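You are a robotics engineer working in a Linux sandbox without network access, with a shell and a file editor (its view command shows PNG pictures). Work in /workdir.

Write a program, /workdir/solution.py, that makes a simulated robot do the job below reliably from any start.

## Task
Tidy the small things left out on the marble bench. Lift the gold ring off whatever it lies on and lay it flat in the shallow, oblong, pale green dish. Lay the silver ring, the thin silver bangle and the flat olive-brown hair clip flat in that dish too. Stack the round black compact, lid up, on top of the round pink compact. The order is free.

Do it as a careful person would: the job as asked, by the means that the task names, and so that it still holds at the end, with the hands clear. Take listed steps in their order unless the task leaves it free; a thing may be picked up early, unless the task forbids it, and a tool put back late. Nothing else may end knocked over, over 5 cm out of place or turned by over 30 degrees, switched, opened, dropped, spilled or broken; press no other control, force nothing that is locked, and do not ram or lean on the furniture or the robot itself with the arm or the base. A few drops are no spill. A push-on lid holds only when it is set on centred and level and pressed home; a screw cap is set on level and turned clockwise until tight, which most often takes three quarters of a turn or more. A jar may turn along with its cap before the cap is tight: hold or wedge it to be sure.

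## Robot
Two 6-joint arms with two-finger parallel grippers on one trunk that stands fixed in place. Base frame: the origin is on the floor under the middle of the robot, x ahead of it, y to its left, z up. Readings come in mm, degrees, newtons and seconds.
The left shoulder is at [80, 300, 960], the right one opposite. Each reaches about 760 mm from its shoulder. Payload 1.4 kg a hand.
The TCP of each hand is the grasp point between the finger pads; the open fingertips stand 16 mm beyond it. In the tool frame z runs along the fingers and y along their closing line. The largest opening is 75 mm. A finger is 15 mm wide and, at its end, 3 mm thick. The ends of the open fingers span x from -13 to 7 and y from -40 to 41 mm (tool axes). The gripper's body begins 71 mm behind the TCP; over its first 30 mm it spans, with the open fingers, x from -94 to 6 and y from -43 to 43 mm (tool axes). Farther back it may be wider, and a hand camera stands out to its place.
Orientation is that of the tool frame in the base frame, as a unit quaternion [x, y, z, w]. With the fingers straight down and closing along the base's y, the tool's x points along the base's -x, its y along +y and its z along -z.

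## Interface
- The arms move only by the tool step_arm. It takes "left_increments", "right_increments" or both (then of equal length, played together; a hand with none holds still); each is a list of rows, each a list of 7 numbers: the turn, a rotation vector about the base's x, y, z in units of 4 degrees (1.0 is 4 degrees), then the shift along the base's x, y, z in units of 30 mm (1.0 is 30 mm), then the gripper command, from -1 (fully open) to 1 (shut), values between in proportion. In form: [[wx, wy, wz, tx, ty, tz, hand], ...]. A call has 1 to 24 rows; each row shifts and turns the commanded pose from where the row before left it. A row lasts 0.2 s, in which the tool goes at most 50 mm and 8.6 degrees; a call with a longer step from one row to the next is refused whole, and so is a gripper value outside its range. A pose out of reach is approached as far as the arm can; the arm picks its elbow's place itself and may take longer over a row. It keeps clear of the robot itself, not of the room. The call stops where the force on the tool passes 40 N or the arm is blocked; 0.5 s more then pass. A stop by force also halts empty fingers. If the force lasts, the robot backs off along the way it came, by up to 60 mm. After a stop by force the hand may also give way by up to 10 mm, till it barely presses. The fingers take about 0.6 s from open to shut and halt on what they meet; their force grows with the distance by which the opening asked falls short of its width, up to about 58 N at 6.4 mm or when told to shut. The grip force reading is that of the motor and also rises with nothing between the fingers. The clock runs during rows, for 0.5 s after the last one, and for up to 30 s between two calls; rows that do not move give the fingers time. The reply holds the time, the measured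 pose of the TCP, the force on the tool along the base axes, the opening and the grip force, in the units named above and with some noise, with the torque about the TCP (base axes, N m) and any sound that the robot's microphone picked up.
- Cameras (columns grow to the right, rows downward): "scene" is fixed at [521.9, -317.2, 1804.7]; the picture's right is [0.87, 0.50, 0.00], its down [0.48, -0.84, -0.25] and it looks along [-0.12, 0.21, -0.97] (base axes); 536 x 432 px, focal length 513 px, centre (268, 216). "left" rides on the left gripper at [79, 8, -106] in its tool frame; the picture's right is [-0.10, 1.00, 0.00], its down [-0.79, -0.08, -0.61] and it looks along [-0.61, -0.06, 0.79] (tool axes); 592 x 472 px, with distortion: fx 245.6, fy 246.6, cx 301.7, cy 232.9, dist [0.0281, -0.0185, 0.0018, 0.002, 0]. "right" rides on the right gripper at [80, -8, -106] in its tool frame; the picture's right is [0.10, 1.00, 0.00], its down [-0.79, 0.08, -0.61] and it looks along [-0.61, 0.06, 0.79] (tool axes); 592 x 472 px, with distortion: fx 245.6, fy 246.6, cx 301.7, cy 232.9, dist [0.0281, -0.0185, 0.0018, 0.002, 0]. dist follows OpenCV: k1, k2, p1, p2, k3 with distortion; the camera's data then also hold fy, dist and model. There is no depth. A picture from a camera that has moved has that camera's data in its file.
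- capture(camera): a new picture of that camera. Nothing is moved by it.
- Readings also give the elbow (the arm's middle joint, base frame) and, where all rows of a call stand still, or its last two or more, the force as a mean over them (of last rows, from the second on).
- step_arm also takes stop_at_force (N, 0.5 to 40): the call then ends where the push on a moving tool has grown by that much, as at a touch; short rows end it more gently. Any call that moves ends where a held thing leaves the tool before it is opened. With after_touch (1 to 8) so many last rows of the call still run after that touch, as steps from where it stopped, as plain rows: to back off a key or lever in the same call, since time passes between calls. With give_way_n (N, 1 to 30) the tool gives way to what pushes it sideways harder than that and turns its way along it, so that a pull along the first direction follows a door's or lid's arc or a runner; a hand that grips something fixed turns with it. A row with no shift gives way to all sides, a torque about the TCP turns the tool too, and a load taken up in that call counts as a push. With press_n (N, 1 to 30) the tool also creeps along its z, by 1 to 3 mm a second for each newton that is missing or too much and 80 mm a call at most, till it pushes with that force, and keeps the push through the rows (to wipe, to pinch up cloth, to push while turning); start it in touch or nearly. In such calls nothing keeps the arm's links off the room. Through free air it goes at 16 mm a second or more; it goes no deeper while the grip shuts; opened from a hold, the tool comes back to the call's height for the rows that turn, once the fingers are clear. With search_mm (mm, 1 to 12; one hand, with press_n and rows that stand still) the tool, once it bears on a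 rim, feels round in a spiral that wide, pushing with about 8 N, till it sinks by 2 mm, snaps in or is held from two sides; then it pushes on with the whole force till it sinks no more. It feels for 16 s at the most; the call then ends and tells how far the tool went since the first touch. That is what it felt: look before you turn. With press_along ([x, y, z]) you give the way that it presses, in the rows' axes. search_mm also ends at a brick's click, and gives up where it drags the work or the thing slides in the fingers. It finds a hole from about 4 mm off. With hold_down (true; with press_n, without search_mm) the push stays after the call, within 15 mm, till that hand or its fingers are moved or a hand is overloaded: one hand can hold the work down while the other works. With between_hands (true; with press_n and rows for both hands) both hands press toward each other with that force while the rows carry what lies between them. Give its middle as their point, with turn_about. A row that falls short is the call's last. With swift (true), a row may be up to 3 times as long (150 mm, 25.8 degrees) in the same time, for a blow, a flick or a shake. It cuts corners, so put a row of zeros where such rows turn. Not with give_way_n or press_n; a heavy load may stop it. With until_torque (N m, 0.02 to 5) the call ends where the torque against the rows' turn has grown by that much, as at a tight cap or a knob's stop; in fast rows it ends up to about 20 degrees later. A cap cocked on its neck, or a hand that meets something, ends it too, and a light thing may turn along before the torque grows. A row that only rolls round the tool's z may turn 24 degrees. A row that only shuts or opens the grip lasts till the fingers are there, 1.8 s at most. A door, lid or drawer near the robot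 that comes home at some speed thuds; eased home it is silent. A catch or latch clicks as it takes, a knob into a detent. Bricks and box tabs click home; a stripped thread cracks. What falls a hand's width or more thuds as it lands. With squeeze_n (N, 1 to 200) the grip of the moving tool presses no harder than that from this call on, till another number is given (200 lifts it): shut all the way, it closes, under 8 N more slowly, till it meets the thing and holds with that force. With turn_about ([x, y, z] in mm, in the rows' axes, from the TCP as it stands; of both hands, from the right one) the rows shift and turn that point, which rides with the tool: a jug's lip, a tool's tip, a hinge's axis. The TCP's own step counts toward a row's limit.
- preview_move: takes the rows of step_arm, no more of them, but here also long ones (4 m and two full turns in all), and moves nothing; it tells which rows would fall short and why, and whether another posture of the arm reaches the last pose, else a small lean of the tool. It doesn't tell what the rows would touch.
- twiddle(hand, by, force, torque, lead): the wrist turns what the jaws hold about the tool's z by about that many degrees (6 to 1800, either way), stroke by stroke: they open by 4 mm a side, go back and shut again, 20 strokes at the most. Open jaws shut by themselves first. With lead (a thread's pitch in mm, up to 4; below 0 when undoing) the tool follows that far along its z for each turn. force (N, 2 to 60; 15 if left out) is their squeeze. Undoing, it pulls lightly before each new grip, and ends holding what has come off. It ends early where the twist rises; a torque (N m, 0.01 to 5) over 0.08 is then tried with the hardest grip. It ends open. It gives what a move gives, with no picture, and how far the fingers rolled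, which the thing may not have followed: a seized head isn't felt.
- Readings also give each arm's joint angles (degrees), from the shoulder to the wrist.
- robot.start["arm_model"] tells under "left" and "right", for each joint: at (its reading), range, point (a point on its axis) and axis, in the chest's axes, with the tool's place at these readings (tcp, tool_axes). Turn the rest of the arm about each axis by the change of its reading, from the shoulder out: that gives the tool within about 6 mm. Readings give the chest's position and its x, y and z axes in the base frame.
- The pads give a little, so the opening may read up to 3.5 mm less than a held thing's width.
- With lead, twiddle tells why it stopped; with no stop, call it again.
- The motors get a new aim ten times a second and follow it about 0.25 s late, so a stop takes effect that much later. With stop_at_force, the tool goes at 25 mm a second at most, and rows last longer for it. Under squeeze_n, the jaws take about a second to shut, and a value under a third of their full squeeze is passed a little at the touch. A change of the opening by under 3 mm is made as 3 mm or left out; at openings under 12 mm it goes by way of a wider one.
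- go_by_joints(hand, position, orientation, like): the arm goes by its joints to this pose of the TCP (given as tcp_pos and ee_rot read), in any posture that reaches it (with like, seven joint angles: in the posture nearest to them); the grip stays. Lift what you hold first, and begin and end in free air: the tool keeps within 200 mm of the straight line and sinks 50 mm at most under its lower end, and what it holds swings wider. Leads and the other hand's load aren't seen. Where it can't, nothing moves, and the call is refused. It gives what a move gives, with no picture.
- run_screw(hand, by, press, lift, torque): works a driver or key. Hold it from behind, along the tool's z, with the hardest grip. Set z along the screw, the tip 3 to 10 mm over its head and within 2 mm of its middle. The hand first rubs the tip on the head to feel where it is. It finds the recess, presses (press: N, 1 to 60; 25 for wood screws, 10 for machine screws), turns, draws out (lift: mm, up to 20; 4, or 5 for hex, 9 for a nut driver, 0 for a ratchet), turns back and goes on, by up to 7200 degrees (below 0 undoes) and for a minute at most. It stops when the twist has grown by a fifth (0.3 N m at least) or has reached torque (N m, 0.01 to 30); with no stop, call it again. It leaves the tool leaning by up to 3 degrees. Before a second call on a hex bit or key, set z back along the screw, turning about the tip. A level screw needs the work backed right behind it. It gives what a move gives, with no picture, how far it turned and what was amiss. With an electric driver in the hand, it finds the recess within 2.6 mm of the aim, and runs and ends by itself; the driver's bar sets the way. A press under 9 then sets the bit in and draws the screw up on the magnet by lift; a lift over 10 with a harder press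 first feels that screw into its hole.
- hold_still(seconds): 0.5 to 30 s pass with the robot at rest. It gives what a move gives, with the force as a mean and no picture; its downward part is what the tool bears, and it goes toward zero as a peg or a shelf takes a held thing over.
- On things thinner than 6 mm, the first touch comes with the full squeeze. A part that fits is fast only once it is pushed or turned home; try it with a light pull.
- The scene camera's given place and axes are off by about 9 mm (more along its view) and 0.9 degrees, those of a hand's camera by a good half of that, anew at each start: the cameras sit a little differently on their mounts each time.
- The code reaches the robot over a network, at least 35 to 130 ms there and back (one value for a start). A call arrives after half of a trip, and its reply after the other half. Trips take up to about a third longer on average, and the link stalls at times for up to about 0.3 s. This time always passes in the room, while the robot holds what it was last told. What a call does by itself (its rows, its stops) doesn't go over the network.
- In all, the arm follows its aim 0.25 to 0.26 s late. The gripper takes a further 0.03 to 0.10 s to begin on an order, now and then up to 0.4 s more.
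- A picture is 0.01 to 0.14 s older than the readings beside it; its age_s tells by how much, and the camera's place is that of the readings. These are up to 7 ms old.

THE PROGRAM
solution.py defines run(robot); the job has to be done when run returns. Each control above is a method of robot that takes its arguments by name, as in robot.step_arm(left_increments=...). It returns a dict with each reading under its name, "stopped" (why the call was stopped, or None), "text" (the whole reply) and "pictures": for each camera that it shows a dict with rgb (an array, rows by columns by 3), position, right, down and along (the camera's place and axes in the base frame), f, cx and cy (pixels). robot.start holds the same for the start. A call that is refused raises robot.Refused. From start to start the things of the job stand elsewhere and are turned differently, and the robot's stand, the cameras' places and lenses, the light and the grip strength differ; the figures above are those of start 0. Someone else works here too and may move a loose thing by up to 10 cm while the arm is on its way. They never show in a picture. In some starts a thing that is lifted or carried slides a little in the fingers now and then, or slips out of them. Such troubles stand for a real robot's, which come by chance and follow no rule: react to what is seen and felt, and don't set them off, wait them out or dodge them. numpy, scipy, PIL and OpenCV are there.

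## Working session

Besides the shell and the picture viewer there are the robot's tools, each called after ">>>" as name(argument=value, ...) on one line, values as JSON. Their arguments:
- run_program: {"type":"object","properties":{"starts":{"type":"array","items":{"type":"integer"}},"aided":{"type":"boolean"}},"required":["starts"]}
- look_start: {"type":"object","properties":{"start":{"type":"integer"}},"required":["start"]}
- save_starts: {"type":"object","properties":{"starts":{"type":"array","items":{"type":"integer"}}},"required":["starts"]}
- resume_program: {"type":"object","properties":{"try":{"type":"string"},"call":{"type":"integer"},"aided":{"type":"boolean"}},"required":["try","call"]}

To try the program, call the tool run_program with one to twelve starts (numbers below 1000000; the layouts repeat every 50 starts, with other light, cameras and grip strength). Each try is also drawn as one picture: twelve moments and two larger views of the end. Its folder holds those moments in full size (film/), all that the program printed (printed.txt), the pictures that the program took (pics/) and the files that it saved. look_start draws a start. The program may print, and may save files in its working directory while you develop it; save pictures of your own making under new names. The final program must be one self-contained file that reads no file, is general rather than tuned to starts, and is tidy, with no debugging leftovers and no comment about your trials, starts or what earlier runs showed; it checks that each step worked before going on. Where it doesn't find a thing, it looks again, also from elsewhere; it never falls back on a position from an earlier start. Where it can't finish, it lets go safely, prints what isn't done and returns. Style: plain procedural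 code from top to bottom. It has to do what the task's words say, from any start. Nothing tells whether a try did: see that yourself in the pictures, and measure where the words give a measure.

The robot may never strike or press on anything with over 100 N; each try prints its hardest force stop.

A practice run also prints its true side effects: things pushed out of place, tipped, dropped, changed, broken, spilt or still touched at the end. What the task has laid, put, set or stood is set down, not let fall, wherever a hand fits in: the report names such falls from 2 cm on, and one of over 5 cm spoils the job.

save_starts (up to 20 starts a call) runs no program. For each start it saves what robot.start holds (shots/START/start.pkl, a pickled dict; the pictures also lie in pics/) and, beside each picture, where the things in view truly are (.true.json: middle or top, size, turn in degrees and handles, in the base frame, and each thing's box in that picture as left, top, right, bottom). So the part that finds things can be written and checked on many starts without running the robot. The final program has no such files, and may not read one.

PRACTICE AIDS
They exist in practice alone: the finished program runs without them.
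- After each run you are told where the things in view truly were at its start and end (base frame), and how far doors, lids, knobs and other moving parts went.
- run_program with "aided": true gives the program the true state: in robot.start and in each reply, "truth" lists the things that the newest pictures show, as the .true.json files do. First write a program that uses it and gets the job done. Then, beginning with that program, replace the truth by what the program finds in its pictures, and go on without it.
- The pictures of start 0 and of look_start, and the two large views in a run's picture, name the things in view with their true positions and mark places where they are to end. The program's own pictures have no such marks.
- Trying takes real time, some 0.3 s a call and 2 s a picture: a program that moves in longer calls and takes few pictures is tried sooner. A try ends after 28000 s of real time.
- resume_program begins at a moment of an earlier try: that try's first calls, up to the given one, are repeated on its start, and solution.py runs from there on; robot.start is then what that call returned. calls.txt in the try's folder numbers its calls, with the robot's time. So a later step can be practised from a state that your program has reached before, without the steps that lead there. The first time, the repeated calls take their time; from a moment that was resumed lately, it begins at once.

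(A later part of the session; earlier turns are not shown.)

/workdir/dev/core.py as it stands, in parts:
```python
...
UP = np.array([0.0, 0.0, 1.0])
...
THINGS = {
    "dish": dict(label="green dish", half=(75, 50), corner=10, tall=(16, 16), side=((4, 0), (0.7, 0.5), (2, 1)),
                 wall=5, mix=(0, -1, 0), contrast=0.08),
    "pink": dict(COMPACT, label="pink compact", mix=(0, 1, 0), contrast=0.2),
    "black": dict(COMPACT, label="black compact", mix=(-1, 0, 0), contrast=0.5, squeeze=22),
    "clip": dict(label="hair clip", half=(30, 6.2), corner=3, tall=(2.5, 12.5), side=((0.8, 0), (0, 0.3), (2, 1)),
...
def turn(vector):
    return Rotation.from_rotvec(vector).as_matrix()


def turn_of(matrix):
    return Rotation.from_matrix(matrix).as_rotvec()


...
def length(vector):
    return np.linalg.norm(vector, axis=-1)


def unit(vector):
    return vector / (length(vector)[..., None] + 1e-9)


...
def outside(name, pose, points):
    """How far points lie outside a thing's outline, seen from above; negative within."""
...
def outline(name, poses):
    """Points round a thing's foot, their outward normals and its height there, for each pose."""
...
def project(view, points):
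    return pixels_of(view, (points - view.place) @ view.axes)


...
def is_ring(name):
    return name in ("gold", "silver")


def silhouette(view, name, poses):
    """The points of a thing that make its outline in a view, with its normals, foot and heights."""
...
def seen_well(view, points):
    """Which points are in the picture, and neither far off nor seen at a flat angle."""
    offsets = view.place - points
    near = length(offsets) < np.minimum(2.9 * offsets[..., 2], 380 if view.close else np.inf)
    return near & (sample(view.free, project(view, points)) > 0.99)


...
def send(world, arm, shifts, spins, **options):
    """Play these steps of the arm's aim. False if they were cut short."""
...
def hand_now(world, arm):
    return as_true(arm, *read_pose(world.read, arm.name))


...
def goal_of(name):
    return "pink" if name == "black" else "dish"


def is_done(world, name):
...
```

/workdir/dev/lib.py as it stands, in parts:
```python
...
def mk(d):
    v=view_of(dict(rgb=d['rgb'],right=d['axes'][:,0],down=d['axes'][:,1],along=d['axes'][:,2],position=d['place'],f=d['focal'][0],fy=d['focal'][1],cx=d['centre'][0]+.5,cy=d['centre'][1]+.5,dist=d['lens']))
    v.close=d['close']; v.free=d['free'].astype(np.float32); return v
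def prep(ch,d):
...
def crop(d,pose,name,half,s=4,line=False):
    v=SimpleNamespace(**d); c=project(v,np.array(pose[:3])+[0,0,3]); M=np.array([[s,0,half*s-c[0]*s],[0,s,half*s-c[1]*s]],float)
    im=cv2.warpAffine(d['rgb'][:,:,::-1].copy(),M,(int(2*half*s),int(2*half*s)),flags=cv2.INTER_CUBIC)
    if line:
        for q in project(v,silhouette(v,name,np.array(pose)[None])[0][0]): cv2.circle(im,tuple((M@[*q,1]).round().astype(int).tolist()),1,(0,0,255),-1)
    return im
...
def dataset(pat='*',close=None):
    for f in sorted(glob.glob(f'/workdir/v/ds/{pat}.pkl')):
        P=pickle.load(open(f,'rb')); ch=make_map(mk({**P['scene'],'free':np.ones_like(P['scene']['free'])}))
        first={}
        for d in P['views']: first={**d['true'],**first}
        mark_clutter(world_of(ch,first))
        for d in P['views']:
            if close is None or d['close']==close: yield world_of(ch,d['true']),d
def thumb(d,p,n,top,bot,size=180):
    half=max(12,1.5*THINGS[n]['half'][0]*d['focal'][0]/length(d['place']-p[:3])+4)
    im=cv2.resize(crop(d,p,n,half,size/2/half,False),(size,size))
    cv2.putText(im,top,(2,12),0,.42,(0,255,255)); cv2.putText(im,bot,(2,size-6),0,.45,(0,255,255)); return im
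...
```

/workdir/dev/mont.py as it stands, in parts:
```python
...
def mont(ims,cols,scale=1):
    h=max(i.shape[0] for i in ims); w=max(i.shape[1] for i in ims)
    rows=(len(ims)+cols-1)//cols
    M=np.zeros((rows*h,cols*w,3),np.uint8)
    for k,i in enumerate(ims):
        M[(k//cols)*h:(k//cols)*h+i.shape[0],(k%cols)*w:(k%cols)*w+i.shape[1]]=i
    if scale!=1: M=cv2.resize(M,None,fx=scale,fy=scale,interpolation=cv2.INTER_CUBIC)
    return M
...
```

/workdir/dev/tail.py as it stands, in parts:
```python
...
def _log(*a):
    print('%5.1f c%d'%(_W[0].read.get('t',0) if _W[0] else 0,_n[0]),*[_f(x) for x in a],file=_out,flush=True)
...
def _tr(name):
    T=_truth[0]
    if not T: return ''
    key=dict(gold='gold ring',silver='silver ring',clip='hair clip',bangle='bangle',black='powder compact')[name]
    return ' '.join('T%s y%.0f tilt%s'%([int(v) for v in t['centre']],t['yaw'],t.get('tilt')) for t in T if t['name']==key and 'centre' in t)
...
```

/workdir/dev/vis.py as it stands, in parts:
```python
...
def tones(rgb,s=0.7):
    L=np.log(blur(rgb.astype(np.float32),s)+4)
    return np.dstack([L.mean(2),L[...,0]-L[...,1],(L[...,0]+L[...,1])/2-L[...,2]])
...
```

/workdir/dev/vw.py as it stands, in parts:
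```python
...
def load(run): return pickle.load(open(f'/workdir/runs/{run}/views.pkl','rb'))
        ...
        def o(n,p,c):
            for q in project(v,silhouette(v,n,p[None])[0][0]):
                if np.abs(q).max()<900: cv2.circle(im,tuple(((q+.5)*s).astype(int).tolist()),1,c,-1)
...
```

```bash
cd /workdir; sed -n 75,145p runs/016_start12/trace.txt | grep -E 'T\[|opening|carry|go z 3' | cut -c1-130; python3 - <<'E'
import sys; sys.path.insert(0,'dev')
from lib import *
D=load('016_start12'); V=D['views']; ims=[]
for i,p in [(10,[443,233,850]),(11,[520,93,850]),(12,[520,93,850]),(16,[520,93,850]),(17,[520,93,850]),(18,[520,93,850]),(20,[542,18,854]),(21,[542,18,854]),(35,[542,18,854])]:
    d=V[i]; T=[t for t in d['truth'] if t['name']=='hair clip']; print(i,[(t['centre'],t['yaw'],t['tilt'],t['size'],t['foot_top_z']) for t in T])
    ims.append(thumb(d,np.array(p+[0.]),'clip',str(i),'',280))
cv2.imwrite('v/a.png',mont(ims,5))
E
```

```text
105.5 c59   opening 0.00 -> 12.30 19.10
107.5 c60     go z 35.1 elb 88 miss fwd -0.1 side 1.0 up 4.0 F [0.1, -1.2, -1.9]
107.5 c60       T[450, 234, 884] y-91 tilt0
110.2 c61     go z 35.1 elb 99 miss fwd 1.7 side -0.3 up 1.6 F [-4.6, 1.6, -0.8]
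112.5 c62     go z 35.1 elb 88 miss fwd 22.9 side -48.7 up -2.9 F [-0.4, -0.2, 0.2]
112.5 c62   carry False w 0.00 T[520, 94, 856] y-26 tilt91
112.5 c62       T[520, 94, 856] y-26 tilt91
158.1 c90     go z 3.9 elb 93 miss fwd 0.7 side 0.3 up -0.4 F [1.9, -0.4, 1.5]
163.4 c94   opening 0.00 -> 11.40 17.50
165.4 c95     go z 36.0 elb 89 miss fwd 3.4 side 1.4 up 7.5 F [0.7, 0.4, -4.2]
166.4 c96     go z 36.0 elb 88 miss fwd -1.2 side -1.0 up -1.1 F [-0.4, 0.6, -3.3]
166.4 c96       T[519, 95, 891] y-24 tilt91
168.9 c97     go z 36.0 elb 61 miss fwd -0.2 side 0.5 up -3.2 F [-9.2, 7.8, -2.5]
168.9 c97   carry True w 11.40 T[540, 18, 894] y11 tilt92
171.7 c100     go z 32.0 elb 62 miss fwd 0.4 side -0.7 up -2.4 F [0.2, -0.4, 1.9]
181.7 c107   opening 20.10 -> 20.10 0.20
183.8 c108     go z 32.7 elb 62 miss fwd 4.8 side -1.8 up 9.0 F [-0.5, 0.9, -1.0]
185.8 c109       T[542, 15, 867] y12 tilt97
10 [([452.0, 233.0, 854.0], -92.0, 0, [60.0, 13.0, 9.0], [850.0, 859.0])]
11 [([520.0, 94.0, 856.0], -26.0, 91, [60.0, 13.0, 9.0], [850.0, 863.0])]
12 [([520.0, 94.0, 856.0], -26.0, 91, [60.0, 13.0, 9.0], [850.0, 863.0])]
16 [([520.0, 94.0, 856.0], -26.0, 91, [60.0, 13.0, 9.0], [850.0, 863.0])]
17 [([520.0, 94.0, 856.0], -26.0, 91, [60.0, 13.0, 9.0], [850.0, 863.0])]
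18 [([520.0, 94.0, 856.0], -26.0, 91, [60.0, 13.0, 9.0], [850.0, 863.0])]
20 [([542.0, 15.0, 867.0], 12.0, 97, [60.0, 13.0, 9.0], [853.0, 881.0])]
21 [([542.0, 15.0, 867.0], 12.0, 97, [60.0, 13.0, 9.0], [853.0, 881.0])]
35 [([542.0, 15.0, 867.0], 12.0, 97, [60.0, 13.0, 9.0], [853.0, 881.0])]
```

View /workdir/v/a.png

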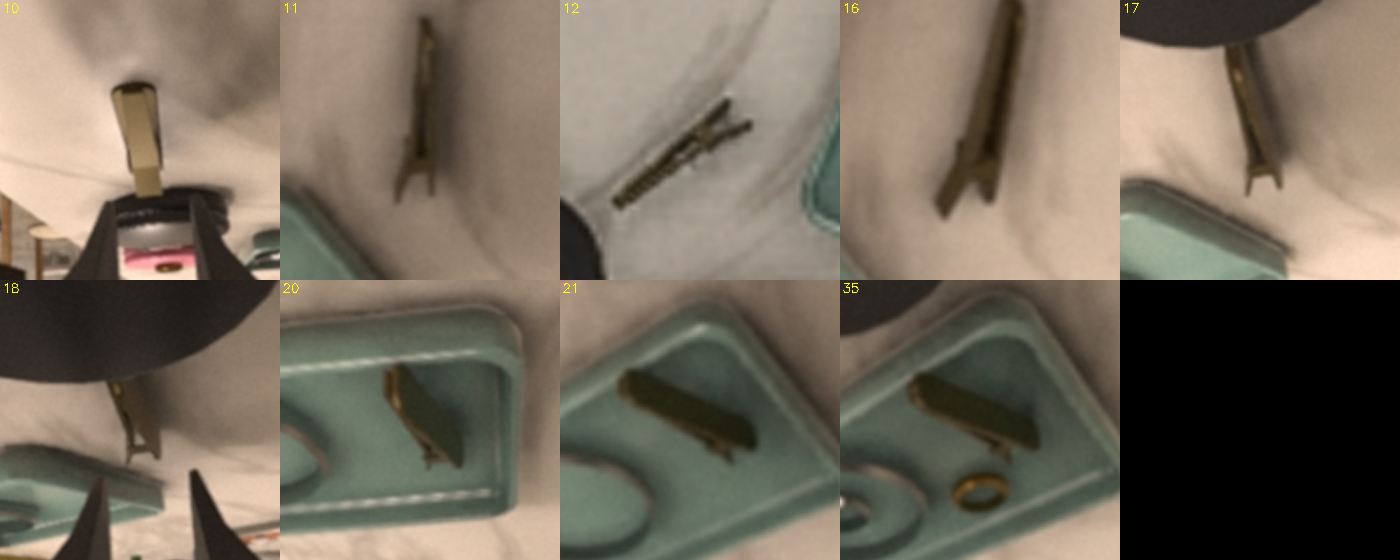

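```bash
cd /workdir; cat dev/build.py; cat > dev/drop.py <<'E'

# ---- dev stress test: open the fingers once per thing on the way
_follow=follow; _dropped={}
def follow(world,arm,way,axes,step,spare=0.0):
    m=world.held
    if m is None or _dropped.get(m.name,0)>=1 or m.name not in _DROP: return _follow(world,arm,way,axes,step,spare)
    _dropped[m.name]=_dropped.get(m.name,0)+1
    rng=np.random.default_rng(int(abs(way[0,0])*1000)); goal=goal_of(m.name); r=THINGS[m.name]['half'][0]
    fine=np.array([np.interp(np.linspace(0,20,200),np.arange(21),way[:,k]) for k in range(3)]).T
    g=outside(goal,world.at[goal],fine); want=rng.uniform(-.7*r-4,.7*r-2) if m.name!='black' else rng.uniform(-10,28)
    if is_ring(m.name) and rng.random()<.4 and is_done(world,'bangle'): g=outside('bangle',world.at['bangle'],fine); want=rng.uniform(-7,5)
    i=np.argmax(g<want) if (g<want).any() else 190
    a0=hand_now(world,arm)[1]; _follow(world,arm,np.linspace(way[0],fine[i],21),turn(turn_of(axes@a0.T)*i/200)@a0,step,spare)
    arm.opening=min(75.,m.width+8); d=(fine[min(i+5,199)]-fine[max(i-5,0)]); d=unit(d)*rng.uniform(0,5)
    send(world,arm,np.tile(d,(2,1)),np.zeros((2,3))); world.read.update(world.robot.hold_still(seconds=1)); world.robot.capture(camera='scene')
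    _log('!! DROPPED',m.name,'gap %.0f'%want,_tr(m.name)); return False
_run2=run
def run(robot):
    _dropped.clear(); _run2(robot)
E
cat > dev/build.py <<'E'
import sys
s=open('/workdir/dev/core.py').read()
if len(sys.argv)>1: s+=open('/workdir/dev/tail.py').read()
if len(sys.argv)>2: s+=open('/workdir/dev/drop.py').read()+'_DROP=%r\n'%sys.argv[2].split(',')
open('/workdir/solution.py','w').write(s); compile(s,'solution.py','exec')
E
python3 dev/build.py dev bangle,clip,silver,gold,black; cp dev/core.py bak/core5.py
```

```text
import sys
s=open('/workdir/dev/core.py').read()
if 'dev' in sys.argv[1:]: s+=open('/workdir/dev/tail.py').read()
open('/workdir/solution.py','w').write(s)
```

>>> run_program(starts=[1,5,8,9], aided=true)

```text
start 1: the program ran to its end; ended at 496 s after 303 calls; force stops 0; side effects: gold ring was let fall 3 cm into its place; picture: runs/017_start1/film.png
truly, at the start (base frame, mm): gold ring middle [450.0, -20.0, 871.0], turned -90.0 degrees; jewellery dish top [565.0, -80.0, 854.0], turned -90.0 degrees; silver ring middle [497.0, -194.0, 853.0], turned -50.0 degrees; bangle middle [522.0, -302.0, 854.0], turned -133.0 degrees; hair clip middle [561.0, 102.0, 854.0], turned 117.0 degrees; powder compact middle [533.0, 221.0, 855.0], turned -145.0 degrees; powder compact middle [450.0, -20.0, 855.0], turned -90.0 degrees; compact lid middle [450.0, -20.0, 865.0], turned to -0.0 degrees (shut 0.0, open 115.0); compact lid middle [533.0, 221.0, 865.0], turned to -0.0 degrees (shut 0.0, open 115.0); hair clip jaw middle [560.0, 104.0, 857.0], turned to -0.0 degrees (shut 0.0, open 28.0); jewellery dish middle [565.0, -80.0, 858.0], turned -90.0 degrees
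truly, at the end (base frame, mm): gold ring middle [558.0, -73.0, 857.0], turned -104.0 degrees; jewellery dish top [565.0, -80.0, 854.0], turned -90.0 degrees; silver ring middle [549.0, -100.0, 857.0], turned -6.0 degrees; bangle middle [551.0, -165.0, 867.0], turned -110.0 degrees; hair clip middle [556.0, -37.0, 858.0], turned 176.0 degrees; powder compact middle [449.0, -18.0, 873.0], turned -168.0 degrees; powder compact middle [451.0, -17.0, 855.0], turned -90.0 degrees; Sunday lid middle [497.0, 546.0, 876.0], turned to -0.0 degrees (shut 0.0, open 120.0); Saturday lid middle [497.0, 581.0, 876.0], turned to -0.0 degrees (shut 0.0, open 120.0); Friday lid middle [497.0, 615.0, 876.0], turned to -0.0 degrees (shut 0.0, open 120.0); Thursday lid middle [497.0, 650.0, 876.0], turned to -0.0 degrees (shut 0.0, open 120.0); weekly pill organiser middle [500.0, 650.0, 862.0], turned -90.0 degrees
truly, parts that move: compact lid turns from 0 (shut) to 115 (open) degrees: -0 at the start, -0 to -0 on the way, -0 at the end; compact lid turns from 0 (shut) to 115 (open) degrees: -0 at the start, -0 to -0 on the way, -0 at the end; hair clip jaw turns from 0 (shut) to 28 (open) degrees: -0 at the start, -0 to -0 on the way, -0 at the end; compact lid turns from 0 (shut) to 115 (open) degrees: -0 at the start, -0 to -0 on the way, -0 at the end; Sunday lid turns from 0 (shut) to 120 (open) degrees: -0 at the start, -0 to -0 on the way, -0 at the end; Saturday lid turns from 0 (shut) to 120 (open) degrees: -0 at the start, -0 to -0 on the way, -0 at the end; Friday lid turns from 0 (shut) to 120 (open) degrees: -0 at the start, -0 to -0 on the way, -0 at the end; Thursday lid turns from 0 (shut) to 120 (open) degrees: -0 at the start, -0 to -0 on the way, -0 at the end
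Not done: bangle

start 5: the program ran to its end; ended at 793 s after 453 calls; force stops 0; side effects: gold ring doesn't lie flat; gold ring was let fall 3 cm into its place; silver ring was let fall 3 cm into its place; picture: runs/017_start5/film.png
truly, at the start (base frame, mm): gold ring middle [450.0, 30.0, 871.0], turned -90.0 degrees; jewellery dish top [565.0, -30.0, 854.0], turned -90.0 degrees; silver ring middle [451.0, -58.0, 853.0], turned -93.0 degrees; bangle middle [523.0, -317.0, 854.0], turned -127.0 degrees; hair clip middle [553.0, 135.0, 854.0], turned 85.0 degrees; powder compact middle [441.0, 248.0, 855.0], turned -67.0 degrees; powder compact middle [450.0, 30.0, 855.0], turned -90.0 degrees; compact lid middle [450.0, 30.0, 865.0], turned to -0.0 degrees (shut 0.0, open 115.0); compact lid middle [441.0, 248.0, 865.0], turned to -0.0 degrees (shut 0.0, open 115.0); hair clip jaw middle [553.0, 138.0, 857.0], turned to -0.0 degrees (shut 0.0, open 28.0); jewellery dish middle [565.0, -30.0, 858.0], turned -90.0 degrees
truly, at the end (base frame, mm): gold ring middle [540.0, -2.0, 864.0], turned -40.0 degrees; jewellery dish top [563.0, -30.0, 854.0], turned -92.0 degrees; silver ring middle [546.0, -85.0, 857.0], turned -177.0 degrees; bangle middle [562.0, -78.0, 865.0], turned -111.0 degrees; hair clip middle [559.0, -19.0, 858.0], turned -4.0 degrees; powder compact middle [462.0, 90.0, 866.0], turned -96.0 degrees; powder compact middle [454.0, 30.0, 855.0], turned -91.0 degrees
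truly, parts that move: compact lid turns from 0 (shut) to 115 (open) degrees: -0 at the start, -0 to -0 on the way, -0 at the end; compact lid turns from 0 (shut) to 115 (open) degrees: -0 at the start, -0 to -0 on the way, -0 at the end; hair clip jaw turns from 0 (shut) to 28 (open) degrees: -0 at the start, -0 to -0 on the way, -0 at the end; Sunday lid turns from 0 (shut) to 120 (open) degrees: -0 at the start, -0 to -0 on the way, -0 at the end; compact lid turns from 0 (shut) to 115 (open) degrees: -0 at the start, -0 to -0 on the way, -0 at the end; hand wash bottle pump slides from 0 (shut) to 12 (open) mm: -0 at the start, -0 to -0 on the way, -0 at the end; Saturday lid turns from 0 (shut) to 120 (open) degrees: -0 at the start, -0 to -0 on the way, -0 at the end; Friday lid turns from 0 (shut) to 120 (open) degrees: -0 at the start, -0 to -0 on the way, -0 at the end
Not done: bangle, silver ring, black compact

start 8: the program ran to its end; ended at 967 s after 501 calls; force stops 0; side effects: gold ring was let fall 3 cm into its place; hair clip was let fall 3 cm into its place; picture: runs/017_start8/film.png
truly, at the start (base frame, mm): gold ring middle [450.0, 30.0, 871.0], turned -90.0 degrees; jewellery dish top [565.0, -30.0, 854.0], turned -90.0 degrees; silver ring middle [458.0, -182.0, 853.0], turned 64.0 degrees; bangle middle [601.0, -273.0, 854.0], turned 93.0 degrees; hair clip middle [449.0, 235.0, 854.0], turned -42.0 degrees; powder compact middle [561.0, 236.0, 855.0], turned 19.0 degrees; powder compact middle [450.0, 30.0, 855.0], turned -90.0 degrees; hair clip jaw middle [451.0, 233.0, 857.0], turned to -0.0 degrees (shut 0.0, open 28.0); compact lid middle [450.0, 30.0, 865.0], turned to -0.0 degrees (shut 0.0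, open 115.0); jewellery dish middle [565.0, -30.0, 858.0], turned -90.0 degrees; compact lid middle [561.0, 236.0, 865.0], turned to -0.0 degrees (shut 0.0, open 115.0); sponge middle [720.0, -260.0, 866.0]; face cloth middle [757.0, -442.0, 853.0], its own corners [[658.0, -338.0, 853.0], [652.0, -536.0, 853.0], [851.0, -542.0, 853.0], [857.0, -345.0, 853.0]], 100% lying open; dental drawer middle [567.0, -615.0, 697.0], slid to 0.0 (shut 0.0, open 336.0); mixing cup middle [700.0, 170.0, 885.0], turned -90.0 degrees; rechargeable battery middle [822.0, -212.0, 875.0], turned 50.0 degrees
truly, at the end (base frame, mm): gold ring middle [558.0, -24.0, 857.0], turned -95.0 degrees; jewellery dish top [573.0, -36.0, 854.0], turned -94.0 degrees; silver ring middle [534.0, -89.0, 857.0], turned -94.0 degrees; bangle middle [563.0, -86.0, 866.0], turned 122.0 degrees; hair clip middle [572.0, 21.0, 858.0], turned -4.0 degrees; powder compact middle [476.0, 65.0, 866.0], turned 2.0 degrees; powder compact middle [457.0, 11.0, 855.0], turned -91.0 degrees
truly, parts that move: hair clip jaw turns from 0 (shut) to 28 (open) degrees: -0 at the start, -0 to -0 on the way, -0 at the end; compact lid turns from 0 (shut) to 115 (open) degrees: -0 at the start, -0 to -0 on the way, -0 at the end; compact lid turns from 0 (shut) to 115 (open) degrees: -0 at the start, -0 to -0 on the way, -0 at the end; dental drawer slides from 0 (shut) to 336 (open) mm: 0 at the start, 0 to 0 on the way, 0 at the end; compact lid turns from 0 (shut) to 115 (open) degrees: -0 at the start, -0 to -0 on the way, -0 at the end; Sunday lid turns from 0 (shut) to 120 (open) degrees: -0 at the start, -0 to -0 on the way, -0 at the end; hand wash bottle pump slides from 0 (shut) to 12 (open) mm: -0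 at the start, -0 to -0 on the way, -0 at the end; electric toothbrush button slides from 0 (shut) to 2 (open) mm: -0 at the start, -0 to -0 on the way, -0 at the end
Not done: bangle, black compact

start 9: the program ran to its end; ended at 511 s after 312 calls; force stops 0; side effects: hair clip was let fall 3 cm into its place; picture: runs/017_start9/film.png
truly, at the start (base frame, mm): gold ring middle [400.0, -20.0, 871.0], turned -90.0 degrees; jewellery dish top [515.0, -80.0, 854.0], turned -90.0 degrees; silver ring middle [398.0, -280.0, 853.0], turned 124.0 degrees; bangle middle [410.0, -136.0, 854.0], turned 95.0 degrees; hair clip middle [389.0, 145.0, 854.0], turned -164.0 degrees; powder compact middle [537.0, 127.0, 855.0], turned -5.0 degrees; powder compact middle [400.0, -20.0, 855.0], turned -90.0 degrees; hair clip jaw middle [386.0, 144.0, 857.0], turned to -0.0 degrees (shut 0.0, open 28.0); compact lid middle [400.0, -20.0, 865.0], turned to -0.0 degrees (shut 0.0, open 115.0); jewellery dish middle [515.0, -80.0, 858.0], turned -90.0 degrees; compact lid middle [537.0, 127.0, 865.0], turned to -0.0 degrees (shut 0.0, open 115.0); mixing cup middle [650.0, 120.0, 885.0], turned -90.0 degrees; travel bottle cap middle [660.0, 230.0, 968.0], turned -80.0 degrees; sponge middle [670.0, -310.0, 866.0]; travel bottle middle [660.0, 230.0, 911.0], turned -80.0 degrees
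truly, at the end (base frame, mm): gold ring middle [536.0, -96.0, 857.0], turned -88.0 degrees; jewellery dish top [515.0, -80.0, 854.0], turned -90.0 degrees; silver ring middle [518.0, -65.0, 857.0], turned 164.0 degrees; bangle middle [454.0, -125.0, 866.0], turned 105.0 degrees; hair clip middle [505.0, -36.0, 860.0], turned -161.0 degrees; powder compact middle [430.0, 19.0, 868.0], turned -16.0 degrees; powder compact middle [400.0, -21.0, 855.0], turned -89.0 degrees
truly, parts that move: hair clip jaw turns from 0 (shut) to 28 (open) degrees: -0 at the start, -0 to -0 on the way, -0 at the end; compact lid turns from 0 (shut) to 115 (open) degrees: -0 at the start, -0 to -0 on the way, -0 at the end; compact lid turns from 0 (shut) to 115 (open) degrees: -0 at the start, -0 to -0 on the way, -0 at the end; Sunday lid turns from 0 (shut) to 120 (open) degrees: -0 at the start, -0 to -0 on the way, -0 at the end; Saturday lid turns from 0 (shut) to 120 (open) degrees: -0 at the start, -0 to -0 on the way, -0 at the end; hand wash bottle pump slides from 0 (shut) to 12 (open) mm: -0 at the start, -0 to -0 on the way, -0 at the end; compact lid turns from 0 (shut) to 115 (open) degrees: -0 at the start, -0 to -0 on the way, -0 at the end; electric toothbrush button slides from 0 (shut) to 2 (open) mm: -0 at the start, -0 to -0 on the way, -0 at the end
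Not done: bangle, black compact
```

```bash
cd /workdir; for s in 1 5 8 9; do grep DROPPED runs/017_start$s/trace.txt | cut -c7-120; done; python3 - <<'E'
import sys,re; sys.path.insert(0,'dev')
from lib import *
ims=[]
for s in (1,5,8,9):
    run=f'017_start{s}'; D=load(run); tr=open(f'runs/{run}/trace.txt').read()
    for c,n in re.findall(r' c(\d+) !! DROPPED (\w+)',tr):
        d=[v for v in D['views'] if v['call']>int(c) and v['close']][0]
        at=d['at']; key=dict(gold='gold ring',silver='silver ring',clip='hair clip',bangle='bangle',black='powder compact')[n]
        T={t['name']:t for t in d['truth'] if 'centre' in t}; off=at['dish'][:2]-T['jewellery dish']['centre'][:2] if 'jewellery dish' in T else 0
        t=max([t for t in d['truth'] if t['name']==key],key=lambda t:t['centre'][2],default=None)
        if t is None: continue
        p=np.r_[np.array(t['centre'][:2])+off,t['centre'][2]-3,0]
        half=1.5*max(THINGS[n]['half'][0],22)*246/length(d['place']-p[:3]); im=cv2.resize(crop(d,p,n,half,150/half),(300,300)); cv2.putText(im,f"{s} {n} tilt{t['tilt']} z{t['centre'][2]:.0f}",(3,14),0,.5,(0,255,255)); ims.append(im)
cv2.imwrite('v/a.png',mont(ims,5))
E
```

```text
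c35 !! DROPPED bangle gap 0 T[551, -164, 867] y-110 tilt24
c117 !! DROPPED clip gap -8 T[563, 14, 863] y139 tilt21
c173 !! DROPPED silver gap 0 T[477, -179, 853] y-11 tilt180
c226 !! DROPPED gold gap -11 T[558, -73, 857] y-104 tilt180
c257 !! DROPPED black gap -7 T[559, 121, 855] y-149 tilt0 T[451, -17, 855] y-90 tilt0
c35 !! DROPPED bangle gap -18 T[560, -88, 867] y-96 tilt15
c141 !! DROPPED clip gap -20 T[570, 16, 858] y20 tilt0
c164 !! DROPPED silver gap -11 T[546, -85, 857] y-177 tilt180
c186 !! DROPPED gold gap -3 T[544, 2, 860] y-90 tilt165
c270 !! DROPPED black gap 4 T[466, 84, 866] y-96 tilt19
c43 !! DROPPED bangle gap -13 T[573, -88, 867] y127 tilt15
c144 !! DROPPED clip gap -19 T[560, 26, 858] y-1 tilt0
c168 !! DROPPED silver gap -8 T[531, -83, 857] y-97 tilt180
c194 !! DROPPED gold gap -10 T[549, -19, 857] y-91 tilt180
c218 !! DROPPED black gap 7 T[470, 77, 867] y-6 tilt21 T[449, 29, 855] y-90 tilt0
c33 !! DROPPED bangle gap 5 T[458, -125, 868] y107 tilt24
c97 !! DROPPED clip gap -3 T[505, -36, 860] y-161 tilt91
c121 !! DROPPED silver gap -3 T[455, -189, 854] y151 tilt180
c176 !! DROPPED gold gap -5 T[402, -78, 853] y-56 tilt0
c232 !! DROPPED black gap 12 T[430, 19, 868] y-16 tilt21 T[400, -21, 855] y-89 tilt0
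```

View /workdir/v/a.png

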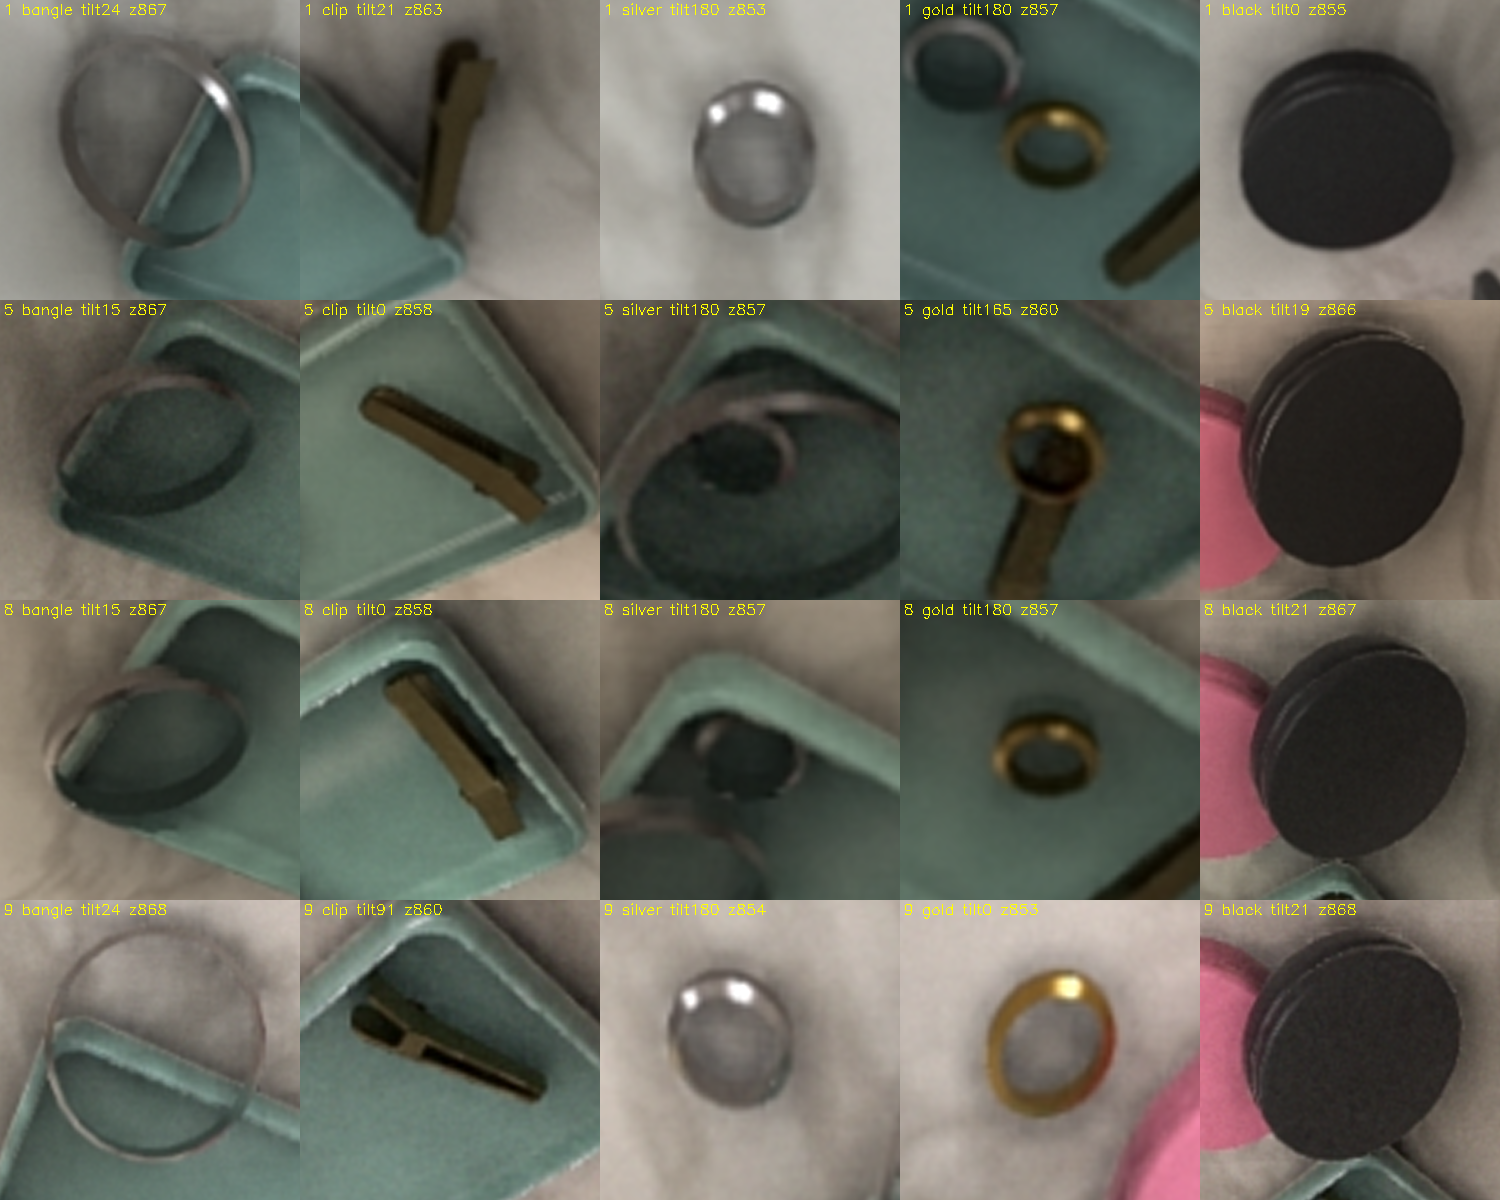

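```bash
cd /workdir
python3 dev/ds.py 014_start{0,2,3,6} 015_start{7,10,14,19} 016_start{11,12,15,18} 017_start{1,5,8,9} 2>&1 | tr '\n' ' '
cat > dev/c1.py <<'E'
from lib import *
from scipy.optimize import minimize
def parts(q):
    f,wf,wp,hj,ul,wl,hl,th,hb,tb,uc,hc,wc=q
    P=[(-30,30,0,0,hb,tb),(f,14,wf,wp,hj,th),(14,ul,wp,wl,hl,th),(14-uc,14+uc,0,0,hc,wc)]
    return np.array([[(u,s*h,w+t) for u,w in((a,wa),(b,wb)) for s in(-1,1) for t in(0,tt)] for a,b,wa,wb,h,tt in P],float)
def drawn(view,o,shape,C,pose,roll):
    pts=C@turn([roll,0,0]).T; pts=pts-[0,(pts[...,1].max()+pts[...,1].min())/2*0,pts[...,2].min()]
    px=(project(view,pose[:3]+pts@turn(UP*pose[3]).T)-o+.5)*4-.5
    m=np.zeros((shape[0]*4,shape[1]*4),np.uint8)
    for p in px: cv2.fillConvexPoly(m,cv2.convexHull((p*16).astype(np.int32)),255,8,4)
    return cv2.resize(m,shape[::-1],interpolation=cv2.INTER_AREA)/255.
def case(w,d):
    v=prep(w.chart,d); t=w.at['clip']; px=project(v,silhouette(v,'clip',t[None])[0][0]); o=np.maximum(px.min(0)-14,0).astype(int); e=(px.max(0)+14).astype(int)
    s=np.s_[o[1]:e[1],o[0]:e[0]]; f=v.tones[s]@np.float32(THINGS['clip']['mix']); hi=np.percentile(f,92); lo=np.percentile(f,40)
    return SimpleNamespace(v=v,o=o,f=np.clip((f-lo)/(hi-lo)*1.6-.35,0,1),free=v.free[s],t=t,rgb=d['rgb'][s],tilt=d['tilt']['clip'],tag=d['run'][1:3]+d['run'][9:]+':%d'%d['no'])
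def cost(c,C,pose,roll):
    m=drawn(c.v,c.o,c.f.shape,C,pose,roll); return np.abs(m-c.f).sum()/c.f.sum()
def fit(c,C,pose,roll,n=60):
    S=np.array([1,1,.04]); g=lambda x:pose+np.r_[x[:2],0,x[2]*.04]
    r=minimize(lambda x:cost(c,C,g(x),roll),np.zeros(3),method='Nelder-Mead',options=dict(initial_simplex=np.vstack([np.zeros(3),2*np.eye(3)]),maxfev=n)); return g(r.x),r.fun
if __name__=='__main__':
  cs=[]
  for w,d in dataset('01*',True):
    if 'clip' not in d['shown']: continue
    t=w.at['clip']; side=abs(d['tilt']['clip']-91)<2 and t[2]<857
    if side: w.at['clip']=t=np.r_[t[:2],850 if t[2]<853 else 854,t[3]]
    if not(side or d['tilt']['clip']==0) or t[2] not in(850,854): continue
    v=mk(d)
    if seen_well(v,outline('clip',t[None])[0]).mean()<1 or length(v.place-t[:3])>(260 if side else 190): continue
    if min(outside(k,w.at[k],outline('clip',t[None])[0]).min() for k in('black','gold') if k in w.at)<(5 if side else 25): continue
    c=case(w,d); c.side=side; c.v=SimpleNamespace(**{k:getattr(c.v,k) for k in('place','axes','focal','centre','lens')})
    if c.free.min()>0 and min(c.f.shape)>20: cs.append(c)
  pickle.dump(cs,open('v/clips.pkl','wb')); print(len(cs),sum(c.side for c in cs))
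E
python3 dev/c1.py
```

```text
014_start0 33 31 014_start2 27 27 014_start3 30 30 014_start6 27 27 015_start7 30 30 015_start10 30 30 015_start14 27 27 015_start19 27 26 016_start11 27 27 016_start12 37 37 016_start15 27 27 016_start18 27 27 017_start1 60 40 017_start5 97 69 017_start8 105 64 017_start9 71 41 41 9
```

```bash
cd /workdir; ls; wc -l dev/*.py
```

```text
bak
dev
pics
runs
shots
solution.py
start0
v
     5 dev/build.py
    34 dev/c1.py
    19 dev/chk.py
  1369 dev/core.py
    26 dev/d1.py
    34 dev/d2.py
    15 dev/d3.py
    64 dev/det.py
    19 dev/drop.py
    37 dev/ds.py
    12 dev/e1.py
    27 dev/e2.py
    31 dev/e3.py
    21 dev/e4.py
    19 dev/e5.py
    22 dev/e6.py
    27 dev/e7.py
    12 dev/ed.py
    24 dev/j1.py
    10 dev/j2.py
    38 dev/j3.py
    19 dev/j4.py
    26 dev/j5.py
    46 dev/kin.py
    39 dev/lib.py
    18 dev/mont.py
    10 dev/o1.py
    31 dev/p.py
    13 dev/plot.py
     4 dev/q.py
    16 dev/r1.py
    18 dev/sc.py
     9 dev/show.py
    20 dev/t1.py
    79 dev/tail.py
    26 dev/tr.py
   159 dev/vis.py
    26 dev/vw.py
  2424 total
```

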